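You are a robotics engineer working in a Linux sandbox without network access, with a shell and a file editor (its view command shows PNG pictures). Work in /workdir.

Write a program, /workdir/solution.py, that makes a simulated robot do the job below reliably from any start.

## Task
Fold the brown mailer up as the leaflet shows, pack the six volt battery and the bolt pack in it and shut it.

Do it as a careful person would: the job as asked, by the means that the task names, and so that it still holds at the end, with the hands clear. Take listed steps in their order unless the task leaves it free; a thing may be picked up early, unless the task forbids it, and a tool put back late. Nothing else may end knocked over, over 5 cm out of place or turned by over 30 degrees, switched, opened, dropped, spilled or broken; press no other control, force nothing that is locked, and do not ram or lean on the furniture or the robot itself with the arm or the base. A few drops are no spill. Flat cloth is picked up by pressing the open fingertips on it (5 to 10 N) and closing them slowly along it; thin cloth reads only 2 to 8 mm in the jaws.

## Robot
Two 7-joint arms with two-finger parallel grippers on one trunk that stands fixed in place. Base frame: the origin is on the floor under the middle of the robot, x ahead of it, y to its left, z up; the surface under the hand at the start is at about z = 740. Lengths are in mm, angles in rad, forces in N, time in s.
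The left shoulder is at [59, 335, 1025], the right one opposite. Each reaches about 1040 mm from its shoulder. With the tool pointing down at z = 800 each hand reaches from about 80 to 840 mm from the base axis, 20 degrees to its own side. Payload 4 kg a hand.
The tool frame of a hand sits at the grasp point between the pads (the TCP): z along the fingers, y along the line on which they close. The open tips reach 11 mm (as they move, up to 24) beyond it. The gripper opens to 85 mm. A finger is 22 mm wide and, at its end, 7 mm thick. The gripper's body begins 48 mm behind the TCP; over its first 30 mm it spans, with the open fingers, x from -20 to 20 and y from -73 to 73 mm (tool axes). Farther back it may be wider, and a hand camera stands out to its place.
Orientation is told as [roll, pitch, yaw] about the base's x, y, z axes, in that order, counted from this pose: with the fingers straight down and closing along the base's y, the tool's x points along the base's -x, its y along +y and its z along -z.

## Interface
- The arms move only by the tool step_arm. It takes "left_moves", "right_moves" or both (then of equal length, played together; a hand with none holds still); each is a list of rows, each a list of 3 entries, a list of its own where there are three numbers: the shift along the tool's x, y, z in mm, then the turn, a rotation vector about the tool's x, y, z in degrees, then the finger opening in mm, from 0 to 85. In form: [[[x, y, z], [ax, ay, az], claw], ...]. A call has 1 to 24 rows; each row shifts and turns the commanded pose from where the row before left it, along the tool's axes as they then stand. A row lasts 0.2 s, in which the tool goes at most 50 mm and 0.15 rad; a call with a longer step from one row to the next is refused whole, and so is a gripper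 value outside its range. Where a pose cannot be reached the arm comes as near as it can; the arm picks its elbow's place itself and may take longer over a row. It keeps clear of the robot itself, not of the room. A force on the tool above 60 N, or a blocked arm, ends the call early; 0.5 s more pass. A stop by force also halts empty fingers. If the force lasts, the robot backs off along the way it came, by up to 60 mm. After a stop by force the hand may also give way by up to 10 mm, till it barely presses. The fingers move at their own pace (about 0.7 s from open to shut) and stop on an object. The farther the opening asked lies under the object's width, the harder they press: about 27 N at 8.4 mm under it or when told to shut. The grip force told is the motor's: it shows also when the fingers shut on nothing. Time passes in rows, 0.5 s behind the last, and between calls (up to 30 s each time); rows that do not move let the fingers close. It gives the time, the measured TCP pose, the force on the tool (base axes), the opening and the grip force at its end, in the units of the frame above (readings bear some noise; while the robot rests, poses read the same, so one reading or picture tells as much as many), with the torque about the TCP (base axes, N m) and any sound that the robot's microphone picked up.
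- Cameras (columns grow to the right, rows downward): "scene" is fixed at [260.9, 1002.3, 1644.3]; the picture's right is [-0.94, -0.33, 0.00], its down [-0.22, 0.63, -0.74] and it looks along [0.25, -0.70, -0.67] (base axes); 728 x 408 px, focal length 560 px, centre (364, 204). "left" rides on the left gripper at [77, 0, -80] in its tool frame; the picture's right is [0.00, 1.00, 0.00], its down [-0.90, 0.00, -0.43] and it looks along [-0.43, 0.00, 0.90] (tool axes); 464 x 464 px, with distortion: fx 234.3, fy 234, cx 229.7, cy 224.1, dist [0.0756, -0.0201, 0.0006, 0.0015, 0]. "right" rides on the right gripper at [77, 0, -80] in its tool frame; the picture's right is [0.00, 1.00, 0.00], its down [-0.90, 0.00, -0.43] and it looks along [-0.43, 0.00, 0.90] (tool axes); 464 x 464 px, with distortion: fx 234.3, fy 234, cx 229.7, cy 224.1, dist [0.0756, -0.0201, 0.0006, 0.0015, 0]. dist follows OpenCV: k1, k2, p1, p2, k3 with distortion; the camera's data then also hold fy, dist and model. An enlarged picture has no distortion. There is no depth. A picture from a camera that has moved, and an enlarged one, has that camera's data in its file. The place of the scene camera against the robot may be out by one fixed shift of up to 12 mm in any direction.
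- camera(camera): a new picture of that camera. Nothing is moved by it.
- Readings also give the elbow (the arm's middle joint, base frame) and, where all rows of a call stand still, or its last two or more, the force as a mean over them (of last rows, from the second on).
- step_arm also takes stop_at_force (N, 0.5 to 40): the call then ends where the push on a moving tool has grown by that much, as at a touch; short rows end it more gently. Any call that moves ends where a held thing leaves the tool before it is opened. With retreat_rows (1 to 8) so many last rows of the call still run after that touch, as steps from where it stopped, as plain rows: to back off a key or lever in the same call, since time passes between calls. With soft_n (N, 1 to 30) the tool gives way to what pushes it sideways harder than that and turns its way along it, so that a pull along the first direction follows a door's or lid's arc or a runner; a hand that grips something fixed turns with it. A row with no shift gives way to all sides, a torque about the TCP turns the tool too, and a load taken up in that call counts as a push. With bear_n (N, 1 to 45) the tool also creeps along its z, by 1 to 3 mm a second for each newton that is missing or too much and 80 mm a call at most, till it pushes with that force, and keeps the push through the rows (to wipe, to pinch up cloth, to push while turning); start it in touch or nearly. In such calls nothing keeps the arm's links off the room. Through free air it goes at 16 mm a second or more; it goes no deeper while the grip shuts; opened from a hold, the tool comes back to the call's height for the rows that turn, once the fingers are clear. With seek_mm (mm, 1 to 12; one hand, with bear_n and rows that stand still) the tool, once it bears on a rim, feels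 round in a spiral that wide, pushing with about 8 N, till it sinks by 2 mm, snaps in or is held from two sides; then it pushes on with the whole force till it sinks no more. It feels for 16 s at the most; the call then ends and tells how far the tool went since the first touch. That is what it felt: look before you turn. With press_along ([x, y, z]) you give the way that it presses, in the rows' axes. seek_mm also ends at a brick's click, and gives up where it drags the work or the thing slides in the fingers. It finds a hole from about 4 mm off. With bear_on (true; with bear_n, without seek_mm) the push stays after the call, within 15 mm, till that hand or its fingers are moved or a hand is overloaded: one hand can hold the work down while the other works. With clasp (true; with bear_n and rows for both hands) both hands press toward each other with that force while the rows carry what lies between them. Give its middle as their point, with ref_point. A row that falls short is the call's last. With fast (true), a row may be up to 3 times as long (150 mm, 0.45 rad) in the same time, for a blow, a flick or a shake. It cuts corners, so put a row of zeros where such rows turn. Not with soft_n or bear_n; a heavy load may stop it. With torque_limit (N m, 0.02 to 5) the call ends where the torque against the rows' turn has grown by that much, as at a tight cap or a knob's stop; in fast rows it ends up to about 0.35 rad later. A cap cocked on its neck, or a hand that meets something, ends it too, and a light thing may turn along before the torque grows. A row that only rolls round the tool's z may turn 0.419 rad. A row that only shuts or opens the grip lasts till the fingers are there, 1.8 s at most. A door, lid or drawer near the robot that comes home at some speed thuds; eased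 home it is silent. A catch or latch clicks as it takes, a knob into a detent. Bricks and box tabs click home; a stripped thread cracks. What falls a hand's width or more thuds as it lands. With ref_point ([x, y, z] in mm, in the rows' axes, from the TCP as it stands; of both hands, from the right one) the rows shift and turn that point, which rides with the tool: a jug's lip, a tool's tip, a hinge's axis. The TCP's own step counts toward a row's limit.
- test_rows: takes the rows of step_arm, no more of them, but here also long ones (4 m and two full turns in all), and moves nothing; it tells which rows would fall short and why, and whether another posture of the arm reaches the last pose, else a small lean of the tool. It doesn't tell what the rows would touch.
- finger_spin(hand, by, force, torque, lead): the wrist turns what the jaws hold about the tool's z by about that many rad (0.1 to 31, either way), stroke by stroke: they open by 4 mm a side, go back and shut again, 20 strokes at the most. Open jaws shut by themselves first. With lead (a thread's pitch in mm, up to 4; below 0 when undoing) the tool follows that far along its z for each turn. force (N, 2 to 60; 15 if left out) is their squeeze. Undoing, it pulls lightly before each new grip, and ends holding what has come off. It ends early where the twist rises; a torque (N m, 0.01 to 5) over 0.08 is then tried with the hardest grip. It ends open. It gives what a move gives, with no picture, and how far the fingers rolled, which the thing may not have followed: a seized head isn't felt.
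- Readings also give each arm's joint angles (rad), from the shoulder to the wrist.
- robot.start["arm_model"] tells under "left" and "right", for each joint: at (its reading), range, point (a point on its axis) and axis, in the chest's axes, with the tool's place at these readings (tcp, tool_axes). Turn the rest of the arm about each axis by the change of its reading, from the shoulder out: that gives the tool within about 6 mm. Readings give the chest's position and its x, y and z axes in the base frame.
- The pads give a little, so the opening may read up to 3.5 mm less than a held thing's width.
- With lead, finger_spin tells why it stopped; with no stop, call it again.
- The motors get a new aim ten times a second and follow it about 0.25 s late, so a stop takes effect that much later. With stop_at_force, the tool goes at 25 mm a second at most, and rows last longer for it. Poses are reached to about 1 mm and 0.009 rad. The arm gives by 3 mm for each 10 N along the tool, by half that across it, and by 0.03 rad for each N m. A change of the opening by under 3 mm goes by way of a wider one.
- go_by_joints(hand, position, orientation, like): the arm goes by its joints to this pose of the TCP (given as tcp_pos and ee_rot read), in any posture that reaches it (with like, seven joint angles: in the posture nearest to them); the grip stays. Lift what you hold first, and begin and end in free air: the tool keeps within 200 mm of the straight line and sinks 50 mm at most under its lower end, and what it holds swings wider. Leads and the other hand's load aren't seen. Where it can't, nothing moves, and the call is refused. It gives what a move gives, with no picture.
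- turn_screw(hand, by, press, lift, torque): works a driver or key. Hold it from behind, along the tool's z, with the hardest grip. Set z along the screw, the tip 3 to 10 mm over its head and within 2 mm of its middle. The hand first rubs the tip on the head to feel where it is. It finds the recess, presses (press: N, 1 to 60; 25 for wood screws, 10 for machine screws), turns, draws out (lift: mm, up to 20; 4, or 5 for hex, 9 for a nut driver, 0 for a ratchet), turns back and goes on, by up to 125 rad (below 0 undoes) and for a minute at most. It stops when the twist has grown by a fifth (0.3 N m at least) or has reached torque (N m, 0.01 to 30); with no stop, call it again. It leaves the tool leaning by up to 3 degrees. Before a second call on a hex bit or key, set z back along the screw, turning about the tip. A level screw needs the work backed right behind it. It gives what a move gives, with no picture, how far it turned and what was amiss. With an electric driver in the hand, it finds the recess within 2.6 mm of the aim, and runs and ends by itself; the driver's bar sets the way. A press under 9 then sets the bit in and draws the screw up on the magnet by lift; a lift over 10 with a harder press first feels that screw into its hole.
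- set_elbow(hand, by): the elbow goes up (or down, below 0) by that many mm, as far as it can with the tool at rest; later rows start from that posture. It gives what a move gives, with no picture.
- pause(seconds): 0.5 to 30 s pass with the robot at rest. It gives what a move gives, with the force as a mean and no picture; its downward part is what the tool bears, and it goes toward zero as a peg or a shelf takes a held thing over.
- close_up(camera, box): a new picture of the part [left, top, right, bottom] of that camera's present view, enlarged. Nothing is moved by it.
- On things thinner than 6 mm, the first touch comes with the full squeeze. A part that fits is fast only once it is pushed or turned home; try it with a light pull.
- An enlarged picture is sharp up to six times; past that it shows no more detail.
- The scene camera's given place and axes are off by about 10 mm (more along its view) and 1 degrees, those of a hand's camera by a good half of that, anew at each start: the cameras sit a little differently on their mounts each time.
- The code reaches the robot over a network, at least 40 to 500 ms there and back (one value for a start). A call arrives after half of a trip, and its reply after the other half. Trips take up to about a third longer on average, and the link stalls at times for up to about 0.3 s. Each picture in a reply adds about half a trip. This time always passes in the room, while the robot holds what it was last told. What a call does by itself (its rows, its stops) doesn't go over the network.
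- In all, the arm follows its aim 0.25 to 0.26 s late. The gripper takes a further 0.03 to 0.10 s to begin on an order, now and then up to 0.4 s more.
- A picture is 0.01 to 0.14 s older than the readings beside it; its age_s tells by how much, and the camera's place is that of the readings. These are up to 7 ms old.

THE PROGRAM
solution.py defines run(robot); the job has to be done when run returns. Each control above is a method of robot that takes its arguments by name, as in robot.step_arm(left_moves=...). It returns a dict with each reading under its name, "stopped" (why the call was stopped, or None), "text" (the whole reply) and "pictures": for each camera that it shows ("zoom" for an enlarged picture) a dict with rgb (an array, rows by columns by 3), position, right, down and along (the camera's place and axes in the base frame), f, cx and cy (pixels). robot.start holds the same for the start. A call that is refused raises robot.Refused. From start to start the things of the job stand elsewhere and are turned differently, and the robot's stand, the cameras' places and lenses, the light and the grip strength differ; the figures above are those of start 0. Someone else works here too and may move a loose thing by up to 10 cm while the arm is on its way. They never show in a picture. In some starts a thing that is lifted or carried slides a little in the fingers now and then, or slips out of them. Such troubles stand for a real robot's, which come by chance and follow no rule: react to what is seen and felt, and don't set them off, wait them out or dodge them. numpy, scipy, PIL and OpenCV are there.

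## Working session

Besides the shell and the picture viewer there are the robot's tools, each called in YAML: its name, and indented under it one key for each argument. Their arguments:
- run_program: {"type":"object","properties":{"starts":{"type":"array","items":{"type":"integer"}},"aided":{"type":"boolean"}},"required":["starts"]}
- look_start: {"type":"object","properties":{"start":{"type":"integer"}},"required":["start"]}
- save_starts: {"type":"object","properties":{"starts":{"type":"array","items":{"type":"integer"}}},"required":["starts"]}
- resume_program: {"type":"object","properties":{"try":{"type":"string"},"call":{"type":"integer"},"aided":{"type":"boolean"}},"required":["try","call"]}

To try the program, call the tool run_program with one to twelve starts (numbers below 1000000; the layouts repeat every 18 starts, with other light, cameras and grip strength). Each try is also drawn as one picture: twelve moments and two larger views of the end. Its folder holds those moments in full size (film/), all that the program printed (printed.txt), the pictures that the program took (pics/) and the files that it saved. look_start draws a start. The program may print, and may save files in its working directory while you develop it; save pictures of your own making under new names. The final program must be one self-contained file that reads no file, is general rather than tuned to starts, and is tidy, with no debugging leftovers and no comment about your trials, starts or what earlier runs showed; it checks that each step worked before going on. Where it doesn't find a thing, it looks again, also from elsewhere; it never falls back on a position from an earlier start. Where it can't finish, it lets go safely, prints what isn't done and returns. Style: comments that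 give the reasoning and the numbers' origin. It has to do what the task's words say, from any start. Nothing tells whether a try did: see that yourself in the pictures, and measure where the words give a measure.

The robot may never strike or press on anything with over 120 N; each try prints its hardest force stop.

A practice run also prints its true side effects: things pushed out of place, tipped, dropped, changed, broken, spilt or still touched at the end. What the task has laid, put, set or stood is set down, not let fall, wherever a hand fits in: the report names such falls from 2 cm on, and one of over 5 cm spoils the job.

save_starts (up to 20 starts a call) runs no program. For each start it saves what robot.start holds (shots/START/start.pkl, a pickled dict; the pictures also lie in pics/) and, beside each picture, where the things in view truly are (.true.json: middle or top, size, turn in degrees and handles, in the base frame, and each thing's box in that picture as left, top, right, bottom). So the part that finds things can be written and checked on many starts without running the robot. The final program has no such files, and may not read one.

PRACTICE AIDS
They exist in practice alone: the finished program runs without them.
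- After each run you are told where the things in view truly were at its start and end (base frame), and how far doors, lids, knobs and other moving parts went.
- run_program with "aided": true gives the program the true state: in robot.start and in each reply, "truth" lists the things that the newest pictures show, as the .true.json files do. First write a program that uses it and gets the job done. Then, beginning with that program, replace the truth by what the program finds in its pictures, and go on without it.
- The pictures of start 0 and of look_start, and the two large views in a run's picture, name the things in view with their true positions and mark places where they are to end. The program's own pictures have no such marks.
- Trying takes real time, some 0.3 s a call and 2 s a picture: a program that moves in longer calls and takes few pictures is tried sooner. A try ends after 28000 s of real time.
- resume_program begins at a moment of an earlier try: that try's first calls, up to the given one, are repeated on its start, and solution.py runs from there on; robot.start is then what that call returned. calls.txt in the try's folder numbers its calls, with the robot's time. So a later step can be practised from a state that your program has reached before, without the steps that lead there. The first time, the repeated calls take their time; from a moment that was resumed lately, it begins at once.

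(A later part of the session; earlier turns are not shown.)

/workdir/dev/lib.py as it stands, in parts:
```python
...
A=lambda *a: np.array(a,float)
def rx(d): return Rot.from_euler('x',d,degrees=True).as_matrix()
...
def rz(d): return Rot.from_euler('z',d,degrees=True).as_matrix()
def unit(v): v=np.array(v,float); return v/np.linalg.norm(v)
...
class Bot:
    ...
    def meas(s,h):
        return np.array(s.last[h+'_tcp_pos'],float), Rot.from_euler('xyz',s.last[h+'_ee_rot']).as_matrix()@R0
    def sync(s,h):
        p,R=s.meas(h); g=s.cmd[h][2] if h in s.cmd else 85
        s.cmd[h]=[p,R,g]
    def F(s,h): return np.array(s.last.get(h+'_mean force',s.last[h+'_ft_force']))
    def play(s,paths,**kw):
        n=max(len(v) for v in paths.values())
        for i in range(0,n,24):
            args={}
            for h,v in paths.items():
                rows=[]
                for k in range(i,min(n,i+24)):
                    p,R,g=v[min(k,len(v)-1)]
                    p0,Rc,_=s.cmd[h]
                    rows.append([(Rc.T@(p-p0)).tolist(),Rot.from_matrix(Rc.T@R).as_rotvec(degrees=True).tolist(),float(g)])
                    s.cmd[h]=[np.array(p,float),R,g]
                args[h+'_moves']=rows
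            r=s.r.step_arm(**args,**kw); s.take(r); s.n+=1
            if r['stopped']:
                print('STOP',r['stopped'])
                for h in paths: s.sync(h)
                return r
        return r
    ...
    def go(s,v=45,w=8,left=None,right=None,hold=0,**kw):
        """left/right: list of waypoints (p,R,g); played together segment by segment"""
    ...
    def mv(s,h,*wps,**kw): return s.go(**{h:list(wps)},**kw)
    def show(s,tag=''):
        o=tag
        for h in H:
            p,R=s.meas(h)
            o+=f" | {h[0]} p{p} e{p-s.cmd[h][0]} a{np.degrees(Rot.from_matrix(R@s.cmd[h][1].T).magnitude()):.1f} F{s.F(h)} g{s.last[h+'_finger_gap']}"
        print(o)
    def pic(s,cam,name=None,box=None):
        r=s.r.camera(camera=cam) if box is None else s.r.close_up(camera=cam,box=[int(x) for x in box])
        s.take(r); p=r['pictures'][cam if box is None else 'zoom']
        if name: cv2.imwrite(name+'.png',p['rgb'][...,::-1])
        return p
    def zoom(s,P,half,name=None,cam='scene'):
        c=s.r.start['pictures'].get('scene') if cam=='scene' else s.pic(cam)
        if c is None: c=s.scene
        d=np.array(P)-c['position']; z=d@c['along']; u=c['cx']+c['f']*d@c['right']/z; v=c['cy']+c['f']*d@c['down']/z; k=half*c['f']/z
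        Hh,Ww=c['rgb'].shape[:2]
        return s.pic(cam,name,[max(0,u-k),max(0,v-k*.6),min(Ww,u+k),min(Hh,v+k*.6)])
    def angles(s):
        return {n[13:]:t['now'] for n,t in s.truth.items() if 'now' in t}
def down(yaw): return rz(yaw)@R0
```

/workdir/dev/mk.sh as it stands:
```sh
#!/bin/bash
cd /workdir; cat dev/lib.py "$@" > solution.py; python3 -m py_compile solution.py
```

View /workdir/tmp/a.png

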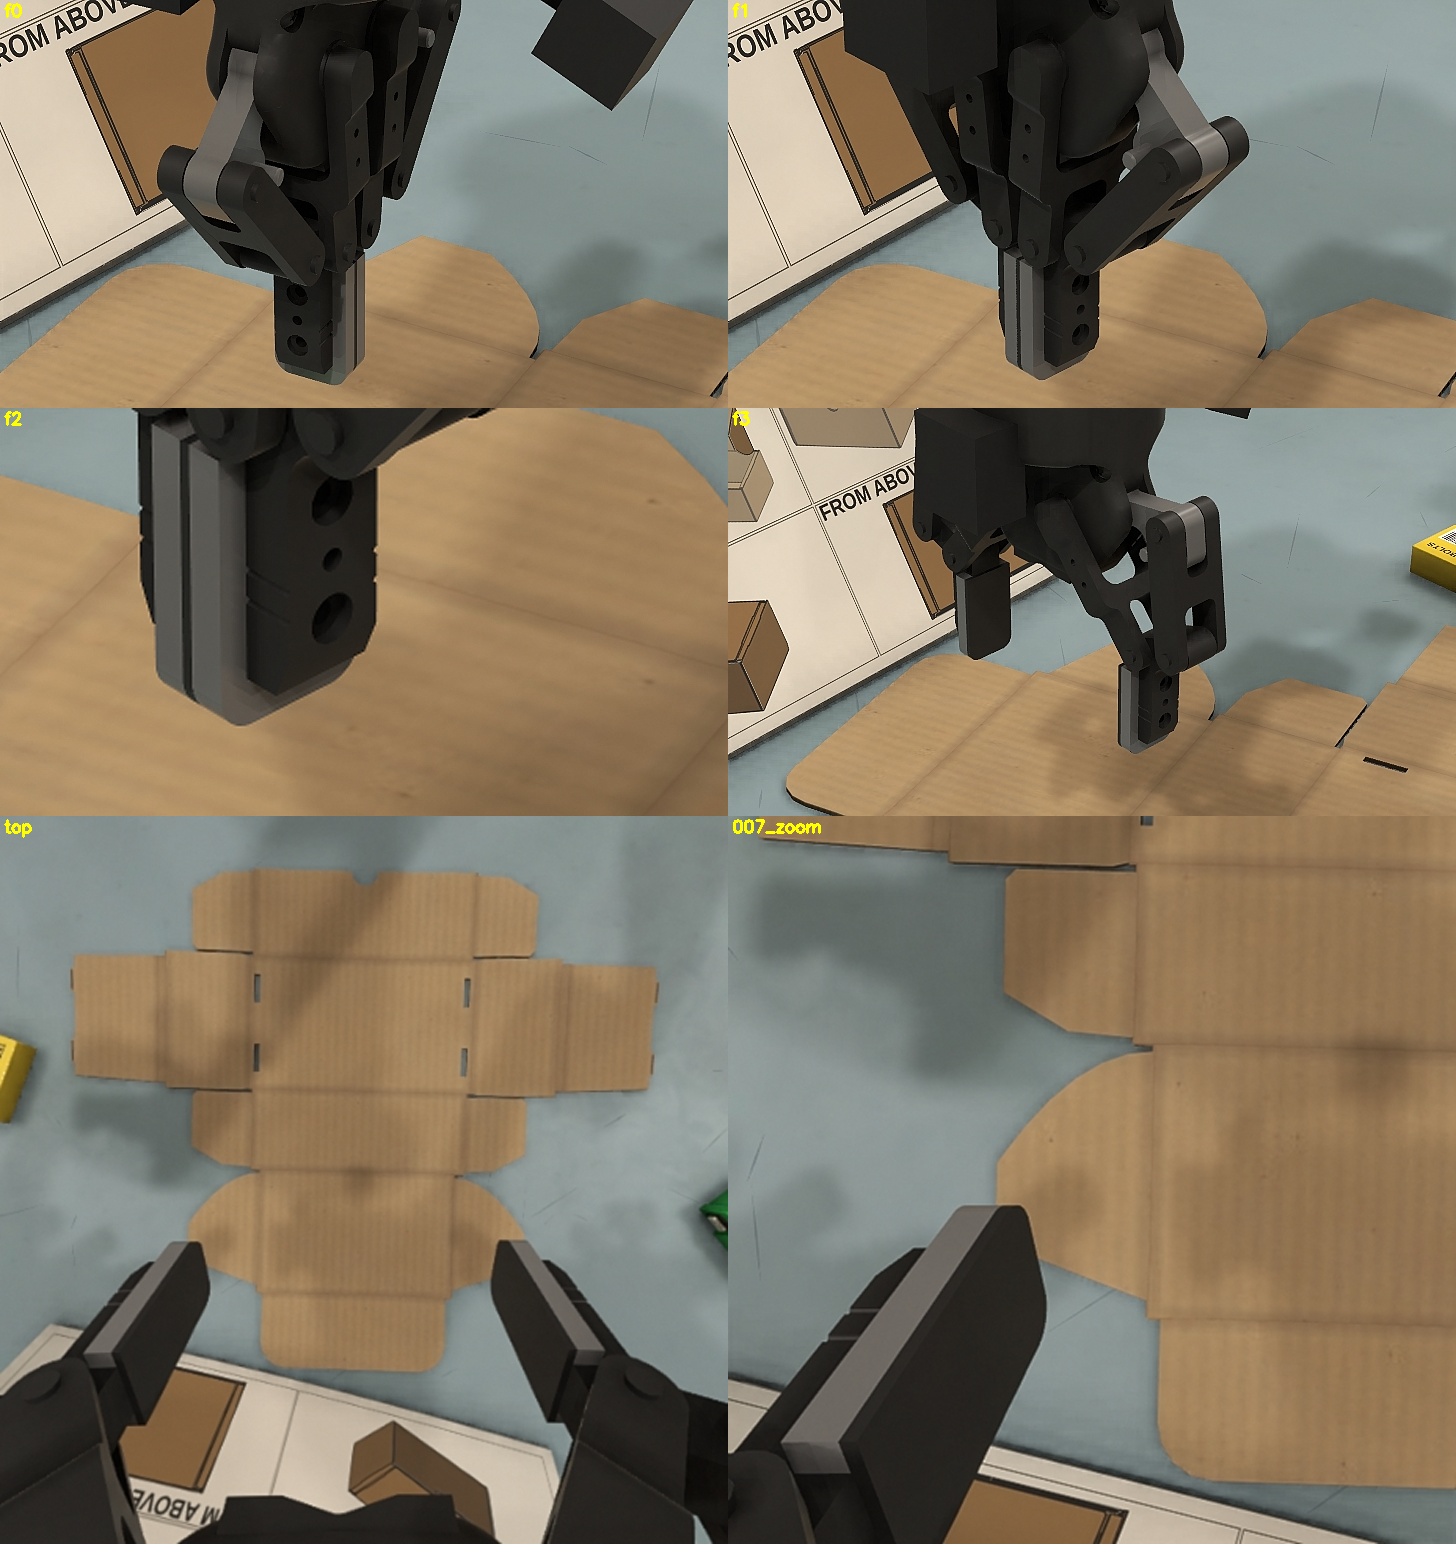

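```bash
cd /workdir; cat >> dev/lib.py <<'EOF'
def ext(g): return 11+np.sqrt(57.5**2-(37-(85-g)/2)**2)-44.2
def tool(z,x):
    z=unit(z); x=np.array(x,float); x=unit(x-z*(x@z)); return np.c_[x,np.cross(z,x),z]
class Box:
    def __init__(s,b):
        m=b.truth['brown mailer']; s.o=A(m['centre'][0],m['centre'][1],740); s.yaw=m['yaw']; s.R=rz(s.yaw)
        # refine from pivots
        L={'left outer wall':(-93.3,0),'right outer wall':(93.3,0),'back wall':(0,54),'front wall':(0,-54)}
    def P(s,*p): return s.o+s.R@A(*p)
    def D(s,*p): return s.R@A(*p)
def ang(b,*names):
    a=b.angles(); return ' '.join(f"{n}={a.get(n)}" for n in (names or a))
EOF
cat > dev/e2.py <<'EOF'
def run(robot):
    b=Bot(robot); M=Box(b)
    Rr=rx(25)@down(-90)   # pointing +y, camera on top
    print(Rr)
    Rl=down(0)
    pr=M.P(45,25,3)
    b.go(left=[(A(300,200,900),Rl,0),(M.P(-45,-122-11-6,24+30),)],right=[(A(450,-200,950),Rr,0),(pr+A(0,0,25)-Rr[:,2]*24,)]); b.show()
    b.mv('right',(pr+A(0,0,-5)-Rr[:,2]*24,),v=4,stop_at_force=3); b.show()
    b.mv('right',(b.cmd['right'][0]+A(0,0,-5),),hold=2); b.show()
    b.mv('left',(M.P(-45,-122-11-6,20),),v=4,stop_at_force=3); b.show()
    b.mv('left',(b.cmd['left'][0]+A(0,0,.5),))
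    b.mv('left',(b.cmd['left'][0]+M.D(0,12,0),),v=2,stop_at_force=3); b.show('edge')
    b.zoom(M.P(0,-60,30),170,'a0'); print(ang(b))
    p0=b.cmd['left'][0].copy(); z0=p0[2]
    for k in range(1):
        b.mv('left',(b.cmd['left'][0]+A(0,0,15),),v=2,bear_n=5,press_along=(Rl.T@M.D(0,1,0)).tolist()); b.show('lift'); print(b.last['text'].split('\n')[-3:],ang(b,'front wall'))
    b.zoom(M.P(0,-60,30),170,'a1'); print(ang(b))
    b.sync('left')
    def at(a,r=68):
        a=np.radians(a); e=M.P(-45,-54-r*np.cos(a),1.5+r*np.sin(a))
        return e+M.D(0,-11,0)+A(0,0,24-6)
    for a in (20,30,40,50,60,70,80,90):
        b.mv('left',(at(a),),v=4,hold=3); print(a,b.F('left'),ang(b,'front wall'))
    b.zoom(M.P(0,-60,30),170,'a2'); print(ang(b))
    b.mv('left',(b.cmd['left'][0]+M.D(0,-80,0),),v=20,hold=3); b.zoom(M.P(0,-60,30),170,'a3'); print(ang(b,'front wall'))
    robot.pause(seconds=10); b.pic('scene'); print(ang(b,'front wall'))
EOF
dev/mk.sh dev/e2.py
```

```text
(no output)
```

run_program:
  starts: [6]
  aided: true

```text
start 6: the program ran to its end; ended at 44 s after 22 calls; force stops 0; side effects: post box is still touched; picture: runs/004_start6/film.png
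truly, at the start (base frame, mm): brown mailer middle [406.0, 18.0, 741.0], turned -91.0 degrees; six volt battery middle [580.0, 339.0, 752.0], turned -140.0 degrees; brown mailer inside top [410.0, 18.0, 743.0], turned -91.0 degrees; bolt pack middle [452.0, -278.0, 749.0], turned -20.0 degrees; brown mailer right back ear middle [490.0, -97.0, 741.0], turned to 0.0 degrees (shut 90.0, open 0.0); brown mailer right inner wall middle [402.0, -183.0, 741.0], turned to 0.0 degrees (shut 90.0, open 0.0); brown mailer right wall top middle [403.0, -146.0, 741.0], turned to 0.0 degrees (shut 90.0, open 0.0); brown mailer right lid wing middle [578.0, -92.0, 741.0], turned to 0.0 degrees (shut 90.0, open 0.0); brown mailer right outer wall middle [403.0, -109.0, 741.0], turned to -0.0 degrees (shut 90.0, open 0.0); brown mailer left lid wing middle [582.0, 122.0, 741.0], turned to 0.0 degrees (shut 90.0, open 0.0); brown mailer left inner wall middle [410.0, 220.0, 741.0], turned to 0.0 degrees (shut 90.0, open 0.0); brown mailer left back ear middle [495.0, 131.0, 741.0], turned to 0.0 degrees (shut 90.0, open 0.0); brown mailer left wall top middle [409.0, 183.0, 741.0], turned to 0.0 degrees (shut 90.0, open 0.0); brown mailer left outer wall middle [408.0, 146.0, 741.0], turned to -0.0 degrees (shut 90.0, open 0.0); brown mailer right front ear middle [317.0, -94.0, 741.0], turned to -0.0 degrees (shut 90.0, open 0.0); brown mailer back wall middle [494.0, 17.0, 741.0], turned to -0.0 degrees (shut 90.0, open 0.0)
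truly, at the end (base frame, mm): brown mailer middle [412.0, 18.0, 741.0], turned -92.0 degrees; six volt battery middle [580.0, 339.0, 752.0], turned -140.0 degrees; brown mailer inside top [416.0, 18.0, 743.0], turned -92.0 degrees; bolt pack middle [452.0, -278.0, 749.0], turned -20.0 degrees; brown mailer right outer wall middle [408.0, -110.0, 741.0], turned to 0.0 degrees (shut 90.0, open 0.0); brown mailer back wall middle [501.0, 15.0, 741.0], turned to -0.0 degrees (shut 90.0, open 0.0); brown mailer right back ear middle [495.0, -99.0, 742.0], turned to 0.0 degrees (shut 90.0, open 0.0); brown mailer right wall top middle [407.0, -147.0, 741.0], turned to -0.0 degrees (shut 90.0, open 0.0); brown mailer front wall middle [325.0, 21.0, 742.0], turned to 0.0 degrees (shut 90.0, open 0.0); brown mailer right front ear middle [322.0, -93.0, 742.0], turned to 0.0 degrees (shut 90.0, open 0.0); brown mailer left front ear middle [330.0, 135.0, 742.0], turned to 0.0 degrees (shut 90.0, open 0.0); brown mailer right inner wall middle [406.0, -184.0, 741.0], turned to 0.0 degrees (shut 90.0, open 0.0); brown mailer right lid wing middle [583.0, -95.0, 742.0], turned to 0.0 degrees (shut 90.0, open 0.0); brown mailer lid middle [587.0, 12.0, 741.0], turned to 0.0 degrees (shut 90.0, open 0.0); brown mailer left back ear middle [503.0, 129.0, 742.0], turned to 0.0 degrees (shut 90.0, open 0.0); brown mailer left outer wall middle [417.0, 145.0, 741.0], turned to -0.0 degrees (shut 90.0, open 0.0)
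truly, parts that move: brown mailer right back ear turns from 90 (shut) to 0 (open) degrees: 0 at the start, 0 to 0 on the way, 0 at the end; brown mailer right inner wall turns from 90 (shut) to 0 (open) degrees: 0 at the start, 0 to 0 on the way, 0 at the end; brown mailer right wall top turns from 90 (shut) to 0 (open) degrees: 0 at the start, 0 to 0 on the way, -0 at the end; brown mailer right lid wing turns from 90 (shut) to 0 (open) degrees: 0 at the start, 0 to 0 on the way, 0 at the end; brown mailer right outer wall turns from 90 (shut) to 0 (open) degrees: -0 at the start, -0 to -0 on the way, 0 at the end; brown mailer left lid wing turns from 90 (shut) to 0 (open) degrees: 0 at the start, 0 to 0 on the way, 0 at the end; brown mailer left inner wall turns from 90 (shut) to 0 (open) degrees: 0 at the start, 0 to 0 on the way, 0 at the end; brown mailer left back ear turns from 90 (shut) to 0 (open) degrees: 0 at the start, 0 to 0 on the way, 0 at the end
opped in row 7 (right hand): the force on the tool changed by as much as was asked; the commanded pose now lies on the row's line, as far along as the tool got
 | l p[267.4  67.4 794.1] e[-0.4  2.   0.1] a0.2 F[-0.1  0.7 -0.2] g0.0 | r p[430.6 -38.7 769.3] e[0. 0. 0.] a0.0 F[-0.6 -0.2  1.2] g0.0
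 | l p[267.3  67.3 794.2] e[-0.5  1.9  0.2] a0.2 F[-0.1 -0.1 -0.3] g0.0 | r p[430.8 -38.5 769. ] e[0.2 0.2 4.7] a0.2 F[-1.7 -1.3 10. ] g0.0
STOP stopped in row 9 (left hand): the force on the tool changed by as much as was asked; the commanded pose now lies on the row's line, as far along as the tool got
 | l p[266.4  67.9 764. ] e[0. 0. 0.] a0.0 F[-0.2  0.5  0.8] g0.0 | r p[430.9 -38.6 769.3] e[0.3 0.1 5. ] a0.1 F[-0.4 -1.3  1.2] g0.0
STOP stopped in row 6 (left hand): the force on the tool changed by as much as was asked; the commanded pose now lies on the row's line, as far along as the tool got
edge | l p[278.3  67.6 763.8] e[0. 0. 0.] a0.0 F[-0.3  0.2  0.9] g0.0 | r p[430.8 -38.6 769.4] e[0.2 0.1 5.1] a0.1 F[0.6 0.1 0.4] g0.0
right back ear=0.0 right inner wall=-0.0 right wall top=-0.0 right lid wing=0.0 right outer wall=0.0 left lid wing=0.0 left inner wall=0.0 left back ear=0.0 left wall top=-0.0 left outer wall=-0.0 right front ear=0.0 back wall=0.0 front wall=0.0 left front ear=0.0 lid=0.0
lift | l p[294.7  66.6 779.5] e[16.4 -1.   0.7] a0.2 F[-0.2  0.8  0. ] g0.0 | r p[430.8 -38.6 769.4] e[0.2 0.1 5.1] a0.1 F[-0.3  0.7 -0.3] g0.0
["left joints allow a turn about the tool's z of: [1.92, -6.283]", 'chest position: [-0.1, -0.2, 1025.1]', 'chest axes: [[1.0, 0.0, 0.0], [0.0, 1.0, 0.0], [0.0, 0.0, 1.0]]'] front wall=0.0
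right back ear=0.0 right inner wall=-0.0 right wall top=-0.0 right lid wing=0.0 right outer wall=0.0 left lid wing=0.0 left inner wall=0.0 left back ear=0.0 left wall top=0.0 left outer wall=-0.0 right front ear=0.0 back wall=0.0 front wall=0.0 left front ear=0.0 lid=-0.0
20 [ 0.  -0.1  0. ] front wall=0.0
30 [-0.3  0.  -0. ] front wall=0.0
40 [-0.   0.1  0.1] front wall=0.0
50 [-0.1  0.   0. ] front wall=0.0
60 [ 0.   0.1 -0.1] front wall=0.0
70 [ 0.   0.2 -0.1] front wall=0.0
80 [ 0.2  0.1 -0. ] front wall=0.0
90 [-0.1 -0.  -0. ] front wall=0.0
right back ear=0.0 right inner wall=-0.0 right wall top=-0.0 right lid wing=0.0 right outer wall=0.0 left lid wing=0.0 left inner wall=0.0 left back ear=0.0 left wall top=0.0 left outer wall=-0.0 right front ear=0.0 back wall=-0.0 front wall=0.0 left front ear=0.0 lid=0.0
front wall=0.0
front wall=0.0
```

```bash
cd /workdir; python3 - <<'EOF'
s=open('dev/e2.py').read()
s=s.replace("b.mv('right',(b.cmd['right'][0]+A(0,0,-5),),hold=2); b.show()","b.mv('right',(None,),hold=4,bear_n=20,bear_on=True,press_along=(Rr.T@A(0,0,-1)).tolist()); b.show(); print(b.last['text'].split('\\n')[-1])")
s=s.replace("print(ang(b))","print(ang(b,'front wall'))")
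open('dev/e2.py','w').write(s)
s=open('dev/lib.py').read()
s=s.replace("print('STOP',r['stopped'])","print('STOP',r['stopped'][:90])")
open('dev/lib.py','w').write(s)
EOF
dev/mk.sh dev/e2.py
```

```text
(no output)
```

run_program:
  starts: [6]
  aided: true

```text
start 6: the program ran to its end; ended at 43 s after 22 calls; force stops 0; side effects: post box is still touched; picture: runs/005_start6/film.png
truly, at the start (base frame, mm): brown mailer middle [406.0, 18.0, 741.0], turned -91.0 degrees; six volt battery middle [580.0, 339.0, 752.0], turned -140.0 degrees; brown mailer inside top [410.0, 18.0, 743.0], turned -91.0 degrees; bolt pack middle [452.0, -278.0, 749.0], turned -20.0 degrees; brown mailer right back ear middle [490.0, -97.0, 741.0], turned to 0.0 degrees (shut 90.0, open 0.0); brown mailer right inner wall middle [402.0, -183.0, 741.0], turned to 0.0 degrees (shut 90.0, open 0.0); brown mailer right wall top middle [403.0, -146.0, 741.0], turned to 0.0 degrees (shut 90.0, open 0.0); brown mailer right lid wing middle [578.0, -92.0, 741.0], turned to 0.0 degrees (shut 90.0, open 0.0); brown mailer right outer wall middle [403.0, -109.0, 741.0], turned to -0.0 degrees (shut 90.0, open 0.0); brown mailer left lid wing middle [582.0, 122.0, 741.0], turned to 0.0 degrees (shut 90.0, open 0.0); brown mailer left inner wall middle [410.0, 220.0, 741.0], turned to 0.0 degrees (shut 90.0, open 0.0); brown mailer left back ear middle [495.0, 131.0, 741.0], turned to 0.0 degrees (shut 90.0, open 0.0); brown mailer left wall top middle [409.0, 183.0, 741.0], turned to 0.0 degrees (shut 90.0, open 0.0); brown mailer left outer wall middle [408.0, 146.0, 741.0], turned to -0.0 degrees (shut 90.0, open 0.0); brown mailer right front ear middle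 [317.0, -94.0, 741.0], turned to -0.0 degrees (shut 90.0, open 0.0); brown mailer back wall middle [494.0, 17.0, 741.0], turned to -0.0 degrees (shut 90.0, open 0.0)
truly, at the end (base frame, mm): brown mailer middle [408.0, 19.0, 741.0], turned -92.0 degrees; six volt battery middle [580.0, 339.0, 752.0], turned -140.0 degrees; brown mailer inside top [412.0, 19.0, 743.0], turned -92.0 degrees; bolt pack middle [452.0, -278.0, 749.0], turned -20.0 degrees; brown mailer right outer wall middle [404.0, -108.0, 741.0], turned to 0.0 degrees (shut 90.0, open 0.0); brown mailer right back ear middle [491.0, -97.0, 742.0], turned to 0.0 degrees (shut 90.0, open 0.0); brown mailer back wall middle [496.0, 16.0, 741.0], turned to 0.0 degrees (shut 90.0, open 0.0); brown mailer front wall middle [320.0, 22.0, 742.0], turned to 1.2 degrees (shut 90.0, open 0.0); brown mailer right wall top middle [402.0, -145.0, 742.0], turned to -0.0 degrees (shut 90.0, open 0.0); brown mailer left front ear middle [325.0, 136.0, 742.0], turned to -0.0 degrees (shut 90.0, open 0.0); brown mailer right front ear middle [318.0, -92.0, 742.0], turned to 0.0 degrees (shut 90.0, open 0.0); brown mailer right inner wall middle [401.0, -182.0, 742.0], turned to -0.0 degrees (shut 90.0, open 0.0); brown mailer right lid wing middle [579.0, -94.0, 741.0], turned to 0.0 degrees (shut 90.0, open 0.0); brown mailer lid middle [582.0, 14.0, 742.0], turned to -0.0 degrees (shut 90.0, open 0.0); brown mailer left back ear middle [498.0, 130.0, 742.0], turned to 0.0 degrees (shut 90.0, open 0.0); brown mailer left outer wall middle [412.0, 147.0, 742.0], turned to 0.0 degrees (shut 90.0, open 0.0)
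truly, parts that move: brown mailer right back ear turns from 90 (shut) to 0 (open) degrees: 0 at the start, 0 to 0 on the way, 0 at the end; brown mailer right inner wall turns from 90 (shut) to 0 (open) degrees: 0 at the start, 0 to 0 on the way, -0 at the end; brown mailer right wall top turns from 90 (shut) to 0 (open) degrees: 0 at the start, 0 to 0 on the way, -0 at the end; brown mailer right lid wing turns from 90 (shut) to 0 (open) degrees: 0 at the start, 0 to 0 on the way, 0 at the end; brown mailer right outer wall turns from 90 (shut) to 0 (open) degrees: -0 at the start, -0 to -0 on the way, 0 at the end; brown mailer left lid wing turns from 90 (shut) to 0 (open) degrees: 0 at the start, 0 to 0 on the way, 0 at the end; brown mailer left inner wall turns from 90 (shut) to 0 (open) degrees: 0 at the start, 0 to 0 on the way, 0 at the end; brown mailer left back ear turns from 90 (shut) to 0 (open) degrees: 0 at the start, 0 to 0 on the way, 0 at the end
[[-0.   1.   0. ]
 [ 0.9  0.   0.4]
 [ 0.4  0.  -0.9]]
 | l p[267.6  67.1 793.3] e[-0.2  1.7 -0.7] a0.1 F[ 1.1 -0.5  0.3] g0.0 | r p[429.  -39.  790.5] e[-1.2 -1.4  0.7] a0.1 F[-0.5  0.  -0.3] g0.0
STOP stopped in row 7 (right hand): the force on the tool changed by as much as was asked; the 
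 | l p[267.9  67.4 793.6] e[ 0.1  2.  -0.4] a0.1 F[-0.1  0.7 -0.2] g0.0 | r p[429.9 -39.  769.3] e[0. 0. 0.] a0.0 F[-0.6 -0.3  1.6] g0.0
 | l p[267.6  67.4 793.7] e[-0.2  2.  -0.3] a0.1 F[-0.1 -0.1 -0.2] g0.0 | r p[430.  -38.8 768.8] e[ 0.1  0.2 -0.5] a0.2 F[-3.5 -2.9 16.8] g0.0
chest axes: [[1.0, 0.0, 0.0004], [0.0, 1.0, 0.0], [-0.0004, 0.0, 1.0]]
STOP stopped in row 9 (left hand): the force on the tool changed by as much as was asked; the c
 | l p[266.7  67.1 763.9] e[0. 0. 0.] a0.0 F[-0.3 -0.8  0.4] g0.0 | r p[430.1 -38.8 768.8] e[ 0.2  0.2 -0.5] a0.2 F[-4.2 -3.3 20.1] g0.0
STOP stopped in row 6 (left hand): the force on the tool changed by as much as was asked; the c
edge | l p[275.   68.9 765.5] e[0. 0. 0.] a0.0 F[-0.3  0.1  0.8] g0.0 | r p[430.7 -38.5 768.7] e[ 0.8  0.5 -0.6] a0.3 F[-3.1 -3.6 19.7] g0.0
front wall=0.0
lift | l p[288.6  67.9 780.5] e[13.6 -1.   0. ] a0.1 F[ 0.5 -0.2  0.4] g0.0 | r p[431.1 -38.4 768.7] e[ 1.2  0.6 -0.6] a0.3 F[-3.  -2.7 20. ] g0.0
["left joints allow a turn about the tool's z of: [1.92, -6.283]", 'chest position: [-0.4, -0.2, 1025.1]', 'chest axes: [[1.0, 0.0, 0.0003], [0.0, 1.0, 0.0], [-0.0003, 0.0, 1.0]]'] front wall=1.2
front wall=1.2
20 [-0.2  0.2  0.1] front wall=1.2
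30 [0. 0. 0.] front wall=1.2
40 [0.1 0.2 0.1] front wall=1.2
50 [-0.2 -0.2  0.4] front wall=1.2
60 [0.1 0.3 0. ] front wall=1.2
70 [ 0.  -0.1  0.1] front wall=1.2
80 [-0.1  0.  -0.1] front wall=1.2
90 [0.2 0.1 0.1] front wall=1.2
front wall=1.2
front wall=1.2
front wall=1.2
```

```bash
cd /workdir; cat > dev/e2.py <<'EOF'
def run(robot):
    b=Bot(robot); M=Box(b)
    Rr=rx(25)@down(-90)   # pointing +y, camera on top
    Rl=down(0)
    pr=M.P(45,25,3)
    b.go(left=[(A(300,200,900),Rl,0),(M.P(-45,-122-11-6,24+30),)],right=[(A(450,-200,950),Rr,0),(pr+A(0,0,25)-Rr[:,2]*24,)])
    b.mv('right',(pr+A(0,0,-5)-Rr[:,2]*24,),v=4,stop_at_force=3)
    b.mv('right',(None,),hold=4,bear_n=25,bear_on=True,press_along=(Rr.T@A(0,0,-1)).tolist())
    b.mv('left',(M.P(-45,-122-11-6,20),),v=4,stop_at_force=3); b.show()
    b.mv('left',(b.cmd['left'][0]+A(0,0,-.7),))
    b.mv('left',(b.cmd['left'][0]+M.D(0,7.2,0),),v=2,hold=2); b.show('edge')
    while b.F('left')@M.D(0,-1,0)<7:
        b.mv('left',(b.cmd['left'][0]+M.D(0,.7,0),),hold=2); b.show('pre')
    p0=b.cmd['left'][0].copy()
    for a in (1,2,4,6,9,12,16,20,25,30):
        t=np.radians(a); p=p0+M.D(0,68*(1-np.cos(t)),68*np.sin(t))
        b.mv('left',(p,),v=3,hold=2); print(a,b.F('left'),b.meas('left')[0]-p,ang(b,'front wall'))
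    b.zoom(M.P(0,-60,30),170,'a1'); print(ang(b,'front wall'))
    def at(a,r=68):
        a=np.radians(a); e=M.P(-45,-54-r*np.cos(a),1.5+r*np.sin(a))
        return e+M.D(0,-11,0)+A(0,0,24-6)
    for a in (40,50,60,70,80,90):
        b.mv('left',(at(a),),v=4,hold=3); print(a,b.F('left'),ang(b,'front wall'))
    b.zoom(M.P(0,-60,30),170,'a2'); print(ang(b,'front wall'))
    b.mv('left',(b.cmd['left'][0]+M.D(0,-80,0),),v=20,hold=3); b.zoom(M.P(0,-60,30),170,'a3'); print(ang(b,'front wall'))
    robot.pause(seconds=10); b.pic('scene'); print(ang(b,'front wall'))
EOF
dev/mk.sh dev/e2.py
```

```text
(no output)
```

run_program:
  starts: [6]
  aided: true

```text
start 6: the program ran to its end; ended at 57 s after 34 calls; force stops 0; side effects: post box is still touched; picture: runs/006_start6/film.png
truly, at the start (base frame, mm): brown mailer middle [406.0, 18.0, 741.0], turned -91.0 degrees; six volt battery middle [580.0, 339.0, 752.0], turned -140.0 degrees; brown mailer inside top [410.0, 18.0, 743.0], turned -91.0 degrees; bolt pack middle [452.0, -278.0, 749.0], turned -20.0 degrees; brown mailer right back ear middle [490.0, -97.0, 741.0], turned to 0.0 degrees (shut 90.0, open 0.0); brown mailer right inner wall middle [402.0, -183.0, 741.0], turned to 0.0 degrees (shut 90.0, open 0.0); brown mailer right wall top middle [403.0, -146.0, 741.0], turned to 0.0 degrees (shut 90.0, open 0.0); brown mailer right lid wing middle [578.0, -92.0, 741.0], turned to 0.0 degrees (shut 90.0, open 0.0); brown mailer right outer wall middle [403.0, -109.0, 741.0], turned to -0.0 degrees (shut 90.0, open 0.0); brown mailer left lid wing middle [582.0, 122.0, 741.0], turned to 0.0 degrees (shut 90.0, open 0.0); brown mailer left inner wall middle [410.0, 220.0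, 741.0], turned to 0.0 degrees (shut 90.0, open 0.0); brown mailer left back ear middle [495.0, 131.0, 741.0], turned to 0.0 degrees (shut 90.0, open 0.0); brown mailer left wall top middle [409.0, 183.0, 741.0], turned to 0.0 degrees (shut 90.0, open 0.0); brown mailer left outer wall middle [408.0, 146.0, 741.0], turned to -0.0 degrees (shut 90.0, open 0.0); brown mailer right front ear middle [317.0, -94.0, 741.0], turned to -0.0 degrees (shut 90.0, open 0.0); brown mailer back wall middle [494.0, 17.0, 741.0], turned to -0.0 degrees (shut 90.0, open 0.0)
truly, at the end (base frame, mm): brown mailer middle [408.0, 19.0, 741.0], turned -92.0 degrees; six volt battery middle [580.0, 339.0, 752.0], turned -140.0 degrees; brown mailer inside top [412.0, 19.0, 743.0], turned -92.0 degrees; bolt pack middle [452.0, -278.0, 749.0], turned -20.0 degrees; brown mailer right outer wall middle [404.0, -108.0, 742.0], turned to 0.0 degrees (shut 90.0, open 0.0); brown mailer right back ear middle [491.0, -97.0, 742.0], turned to 0.0 degrees (shut 90.0, open 0.0); brown mailer back wall middle [496.0, 16.0, 741.0], turned to 0.0 degrees (shut 90.0, open 0.0); brown mailer front wall middle [321.0, 22.0, 742.0], turned to 0.4 degrees (shut 90.0, open 0.0); brown mailer right wall top middle [403.0, -145.0, 742.0], turned to -0.0 degrees (shut 90.0, open 0.0); brown mailer left front ear middle [326.0, 136.0, 742.0], turned to 0.0 degrees (shut 90.0, open 0.0); brown mailer right front ear middle [318.0, -92.0, 742.0], turned to 0.0 degrees (shut 90.0, open 0.0); brown mailer right inner wall middle [402.0, -182.0, 742.0], turned to -0.0 degrees (shut 90.0, open 0.0); brown mailer right lid wing middle [579.0, -93.0, 741.0], turned to 0.0 degrees (shut 90.0, open 0.0); brown mailer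 lid middle [583.0, 14.0, 742.0], turned to -0.0 degrees (shut 90.0, open 0.0); brown mailer left back ear middle [499.0, 130.0, 742.0], turned to 0.0 degrees (shut 90.0, open 0.0); brown mailer left outer wall middle [413.0, 147.0, 742.0], turned to 0.0 degrees (shut 90.0, open 0.0)
truly, parts that move: brown mailer right back ear turns from 90 (shut) to 0 (open) degrees: 0 at the start, 0 to 0 on the way, 0 at the end; brown mailer right inner wall turns from 90 (shut) to 0 (open) degrees: 0 at the start, 0 to 0 on the way, -0 at the end; brown mailer right wall top turns from 90 (shut) to 0 (open) degrees: 0 at the start, 0 to 0 on the way, -0 at the end; brown mailer right lid wing turns from 90 (shut) to 0 (open) degrees: 0 at the start, 0 to 0 on the way, 0 at the end; brown mailer right outer wall turns from 90 (shut) to 0 (open) degrees: -0 at the start, -0 to -0 on the way, 0 at the end; brown mailer left lid wing turns from 90 (shut) to 0 (open) degrees: 0 at the start, 0 to 0 on the way, 0 at the end; brown mailer left inner wall turns from 90 (shut) to 0 (open) degrees: 0 at the start, 0 to 0 on the way, 0 at the end; brown mailer left back ear turns from 90 (shut) to 0 (open) degrees: 0 at the start, 0 to 0 on the way, 0 at the end
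STOP stopped in row 7 (right hand): the force on the tool changed by as much as was asked; the 
STOP stopped in row 9 (left hand): the force on the tool changed by as much as was asked; the c
 | l p[266.5  67.1 763.9] e[0. 0. 0.] a0.0 F[0.  0.2 1. ] g0.0 | r p[431.  -38.3 768.5] e[ 0.4  0.4 -0.8] a0.4 F[-4.1 -3.3 24. ] g0.0
edge | l p[273.9  68.  764.1] e[0.2 1.  0.9] a0.2 F[-0.7 -0.1  0.1] g0.0 | r p[431.  -38.2 768.5] e[ 0.4  0.5 -0.8] a0.4 F[-4.4 -3.8 24.3] g0.0
pre | l p[274.   68.1 764.1] e[-0.4  1.1  0.9] a0.2 F[-1.3 -0.4 -0.1] g0.0 | r p[431.  -38.2 768.5] e[ 0.4  0.5 -0.8] a0.4 F[-4.4 -3.6 24.2] g0.0
pre | l p[274.   68.  763.9] e[-1.1  1.1  0.7] a0.2 F[-2.8  0.8  2.1] g0.0 | r p[431.1 -38.2 768.5] e[ 0.5  0.5 -0.8] a0.4 F[-3.9 -3.5 24.3] g0.0
pre | l p[274.1  68.1 763.9] e[-1.7  1.2  0.7] a0.3 F[-4.3  0.3  2.8] g0.0 | r p[431.1 -38.2 768.5] e[ 0.5  0.5 -0.8] a0.4 F[-4.4 -3.5 24.1] g0.0
pre | l p[274.4  68.3 763.9] e[-2.1  1.4  0.7] a0.4 F[-5.6 -0.5  3. ] g0.0 | r p[431.2 -38.2 768.5] e[ 0.6  0.5 -0.8] a0.4 F[-4.1 -3.6 24.2] g0.0
pre | l p[274.7  68.2 763.8] e[-2.5  1.3  0.6] a0.4 F[-6.3  0.6  3.7] g0.0 | r p[431.3 -38.1 768.5] e[ 0.7  0.6 -0.8] a0.4 F[-4.  -3.9 23.9] g0.0
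pre | l p[274.8  68.2 763.8] e[-3.1  1.3  0.6] a0.5 F[-7.1  2.1  4.4] g0.0 | r p[431.3 -38.1 768.5] e[ 0.7  0.6 -0.8] a0.4 F[-3.9 -3.9 23.9] g0.0
1 [-6.2  2.4  1.9] [-2.8  1.4 -0.5] front wall=-0.0
2 [-5.   2.   0.1] [-1.7  2.2 -0.9] front wall=0.3
4 [-4.5  2.2 -0.6] [-1.6  2.1 -1.1] front wall=2.2
6 [-2.5  0.9 -0.6] [-1.6  1.9 -0.7] front wall=4.2
9 [-0.5  0.1 -0.5] [0.6 1.2 0.8] front wall=0.4
12 [-0.2  0.   0. ] [0.2 0.2 1.2] front wall=0.4
16 [ 0.  -0.   0.2] [1.2 0.2 0.4] front wall=0.4
20 [-0.1 -0.1 -0. ] [0.4 1.4 0.6] front wall=0.4
25 [-0.2 -0.5 -0.1] [0.2 0.6 1.5] front wall=0.4
30 [-0.4 -0.4  0.3] [-0.   1.2  1.1] front wall=0.4
front wall=0.4
40 [-0.2  0.  -0.1] front wall=0.4
50 [ 0.1 -0.1  0.3] front wall=0.4
60 [ 0.3 -0.2  0.2] front wall=0.4
70 [-0.   0.1  0.1] front wall=0.4
80 [ 0.2 -0.1  0.2] front wall=0.4
90 [-0.  -0.2  0. ] front wall=0.4
front wall=0.4
front wall=0.4
front wall=0.4
```

```bash
cd /workdir; cat > dev/e2.py <<'EOF'
def run(robot):
    b=Bot(robot); M=Box(b)
    Rr=rx(25)@down(-90)   # pointing +y, camera on top
    Rl=down(0)
    pr=M.P(45,25,3)
    b.go(left=[(A(300,200,900),Rl,0),(M.P(-45,-122-11-6,24+30),)],right=[(A(450,-200,950),Rr,0),(pr+A(0,0,25)-Rr[:,2]*24,)])
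    b.mv('right',(pr+A(0,0,-5)-Rr[:,2]*24,),v=4,stop_at_force=3)
    b.mv('right',(None,),hold=4,bear_n=30,bear_on=True,press_along=(Rr.T@A(0,0,-1)).tolist())
    pa=(Rl.T@M.D(0,1,0)).tolist()
    def at(a,r=68):
        a=np.radians(a); e=M.P(-45,-54-r*np.cos(a),1.5+r*np.sin(a))
        return e+M.D(0,-11,0)+A(0,0,24-6)
    def fw(): return b.angles()['front wall']
    for N in (6,10,14):
        b.mv('left',(M.P(-45,-122-11-6,24+30),),(M.P(-45,-122-11-6,24+4),))
        b.mv('left',(M.P(-45,-122-11-6,20),),v=4,stop_at_force=3)
        b.mv('left',(b.cmd['left'][0]+A(0,0,-.7),))
        b.mv('left',(b.cmd['left'][0]+M.D(0,6,0),),v=2,hold=2)
        b.mv('left',(None,),hold=8,bear_n=N,press_along=pa,bear_on=True); b.show('pre')
        for k in range(3):
            b.mv('left',(b.cmd['left'][0]+A(0,0,8),),v=2,bear_n=N,press_along=pa,bear_on=True); print(N,b.F('left'),b.meas('left')[0],fw())
        if fw()>12: break
        b.sync('left'); b.mv('left',(b.cmd['left'][0]+A(0,0,10),),hold=2)
    b.zoom(M.P(0,-60,30),170,'a1'); print(ang(b,'front wall'))
    M=Box(b); b.sync('left')
    for a in (30,40,50,60,70,80,90):
        b.mv('left',(at(a),),v=4,hold=3); print(a,b.F('left'),fw())
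    b.zoom(M.P(0,-60,30),170,'a2'); print(ang(b,'front wall'))
    for k in range(8):
        b.mv('left',(b.cmd['left'][0]+M.D(0,-8,-2),),v=4,hold=3); print(b.F('left'),fw())
    robot.pause(seconds=10); b.pic('scene'); print(ang(b,'front wall'))
EOF
dev/mk.sh dev/e2.py
```

```text
(no output)
```

run_program:
  starts: [6]
  aided: true

```text
start 6: the program ran to its end; ended at 84 s after 48 calls; force stops 0; side effects: post box is still touched; picture: runs/007_start6/film.png
truly, at the start (base frame, mm): brown mailer middle [406.0, 18.0, 741.0], turned -91.0 degrees; six volt battery middle [580.0, 339.0, 752.0], turned -140.0 degrees; brown mailer inside top [410.0, 18.0, 743.0], turned -91.0 degrees; bolt pack middle [452.0, -278.0, 749.0], turned -20.0 degrees; brown mailer right back ear middle [490.0, -97.0, 741.0], turned to 0.0 degrees (shut 90.0, open 0.0); brown mailer right inner wall middle [402.0, -183.0, 741.0], turned to 0.0 degrees (shut 90.0, open 0.0); brown mailer right wall top middle [403.0, -146.0, 741.0], turned to 0.0 degrees (shut 90.0, open 0.0); brown mailer right lid wing middle [578.0, -92.0, 741.0], turned to 0.0 degrees (shut 90.0, open 0.0); brown mailer right outer wall middle [403.0, -109.0, 741.0], turned to -0.0 degrees (shut 90.0, open 0.0); brown mailer left lid wing middle [582.0, 122.0, 741.0], turned to 0.0 degrees (shut 90.0, open 0.0); brown mailer left inner wall middle [410.0, 220.0, 741.0], turned to 0.0 degrees (shut 90.0, open 0.0); brown mailer left back ear middle [495.0, 131.0, 741.0], turned to 0.0 degrees (shut 90.0, open 0.0); brown mailer left wall top middle [409.0, 183.0, 741.0], turned to 0.0 degrees (shut 90.0, open 0.0); brown mailer left outer wall middle [408.0, 146.0, 741.0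], turned to -0.0 degrees (shut 90.0, open 0.0); brown mailer right front ear middle [317.0, -94.0, 741.0], turned to -0.0 degrees (shut 90.0, open 0.0); brown mailer back wall middle [494.0, 17.0, 741.0], turned to -0.0 degrees (shut 90.0, open 0.0)
truly, at the end (base frame, mm): brown mailer middle [422.0, 22.0, 741.0], turned -99.0 degrees; six volt battery middle [580.0, 339.0, 752.0], turned -140.0 degrees; brown mailer inside top [425.0, 22.0, 743.0], turned -99.0 degrees; bolt pack middle [452.0, -278.0, 749.0], turned -20.0 degrees; brown mailer right outer wall middle [402.0, -104.0, 742.0], turned to 0.0 degrees (shut 90.0, open 0.0); brown mailer front wall middle [335.0, 35.0, 742.0], turned to 1.4 degrees (shut 90.0, open 0.0); brown mailer right back ear middle [490.0, -103.0, 742.0], turned to 0.1 degrees (shut 90.0, open 0.0); brown mailer back wall middle [509.0, 9.0, 742.0], turned to 0.0 degrees (shut 90.0, open 0.0); brown mailer left front ear middle [353.0, 148.0, 742.0], turned to 0.0 degrees (shut 90.0, open 0.0); brown mailer right wall top middle [397.0, -141.0, 742.0], turned to -0.0 degrees (shut 90.0, open 0.0); brown mailer right front ear middle [319.0, -77.0, 742.0], turned to 0.0 degrees (shut 90.0, open 0.0); brown mailer right inner wall middle [391.0, -177.0, 742.0], turned to -0.0 degrees (shut 90.0, open 0.0); brown mailer right lid wing middle [578.0, -110.0, 742.0], turned to 0.0 degrees (shut 90.0, open 0.0); brown mailer lid middle [594.0, -4.0, 742.0], turned to -0.0 degrees (shut 90.0, open 0.0); brown mailer left outer wall middle [441.0, 148.0, 742.0], turned to 0.2 degrees (shut 90.0, open 0.0); brown mailer left back ear middle [524.0, 122.0, 742.0], turned to 0.0 degrees (shut 90.0, open 0.0)
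truly, parts that move: brown mailer right back ear turns from 90 (shut) to 0 (open) degrees: 0 at the start, 0 to 0.1 on the way, 0.1 at the end; brown mailer right inner wall turns from 90 (shut) to 0 (open) degrees: 0 at the start, 0 to 0 on the way, -0 at the end; brown mailer right wall top turns from 90 (shut) to 0 (open) degrees: 0 at the start, 0 to 0 on the way, -0 at the end; brown mailer right lid wing turns from 90 (shut) to 0 (open) degrees: 0 at the start, 0 to 0 on the way, 0 at the end; brown mailer right outer wall turns from 90 (shut) to 0 (open) degrees: -0 at the start, -0 to -0 on the way, 0 at the end; brown mailer left lid wing turns from 90 (shut) to 0 (open) degrees: 0 at the start, 0 to 0 on the way, 0 at the end; brown mailer left inner wall turns from 90 (shut) to 0 (open) degrees: 0 at the start, 0 to 0 on the way, 0 at the end; brown mailer left back ear turns from 90 (shut) to 0 (open) degrees: 0 at the start, 0 to 0 on the way, 0 at the end
STOP stopped in row 7 (right hand): the force on the tool changed by as much as was asked; the 
STOP stopped in row 2 (left hand): the force on the tool changed by as much as was asked; the c
pre | l p[274.4  67.5 763.7] e[1.4 0.4 0.4] a0.4 F[-4.5 -0.1  3.8] g0.0 | r p[430.5 -38.  768.7] e[ 0.3  0.6 -0.6] a0.3 F[-5.5 -4.7 30.9] g0.0
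6 [-4.1  1.3 -1. ] [276.5  68.8 768.8] 4.0
6 [0.3 0.4 0. ] [280.9  67.  778.2] 0.2
6 [ 0.9 -0.1 -0.2] [291.9  66.7 787.3] 0.2
STOP stopped in row 2 (left hand): the force on the tool changed by as much as was asked; the c
pre | l p[279.2  67.3 764.1] e[2.1 1.5 0.8] a0.6 F[-8.3  2.   4.1] g0.0 | r p[432.4 -37.6 768.7] e[ 2.2  1.  -0.6] a0.5 F[-3.6 -3.4 29.3] g0.0
10 [-7.5  4.6  0. ] [282.2  68.8 770.1] 4.8
10 [ 0.1 -0.1 -0.3] [289.8  65.4 779.1] -0.0
10 [ 0.1  0.6 -0.5] [307.5  65.4 787.4] -0.0
STOP stopped in row 2 (left hand): the force on the tool changed by as much as was asked; the c
pre | l p[286.3  67.  764. ] e[10.8  2.3  0.7] a0.8 F[-8.2  0.8  5.5] g0.0 | r p[435.  -37.3 768.6] e[ 4.8  1.3 -0.7] a1.1 F[-0.8 -2.4 28.5] g0.0
14 [-11.4   5.   -0.7] [290.2  69.1 768.9] 4.0
14 [-11.8   5.   -0.3] [292.7  69.7 776.2] 9.8
14 [-10.9   5.7  -0.7] [295.8  69.5 784.9] 17.1
front wall=17.2
30 [-0.2  0.2 -0. ] 1.3
40 [-0.1 -0.2  0.2] 1.3
50 [-0.1 -0.1  0.1] 1.3
60 [ 0.2 -0.1 -0.1] 1.3
70 [ 0.  -0.1  0.1] 1.3
80 [ 0.1 -0.   0.1] 1.4
90 [ 0.1 -0.3  0.1] 1.4
front wall=1.4
[-0.1  0.  -0.1] 1.4
[-0.   0.2  0. ] 1.4
[-0.  -0.2 -0.3] 1.4
[-0.  -0.2  0.1] 1.4
[-0.4  0.3 -0.3] 1.4
[-0.1  0.1  0. ] 1.4
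[-0.2  0.2 -0.3] 1.4
[-0.1 -0.2  0.2] 1.4
front wall=1.4
```

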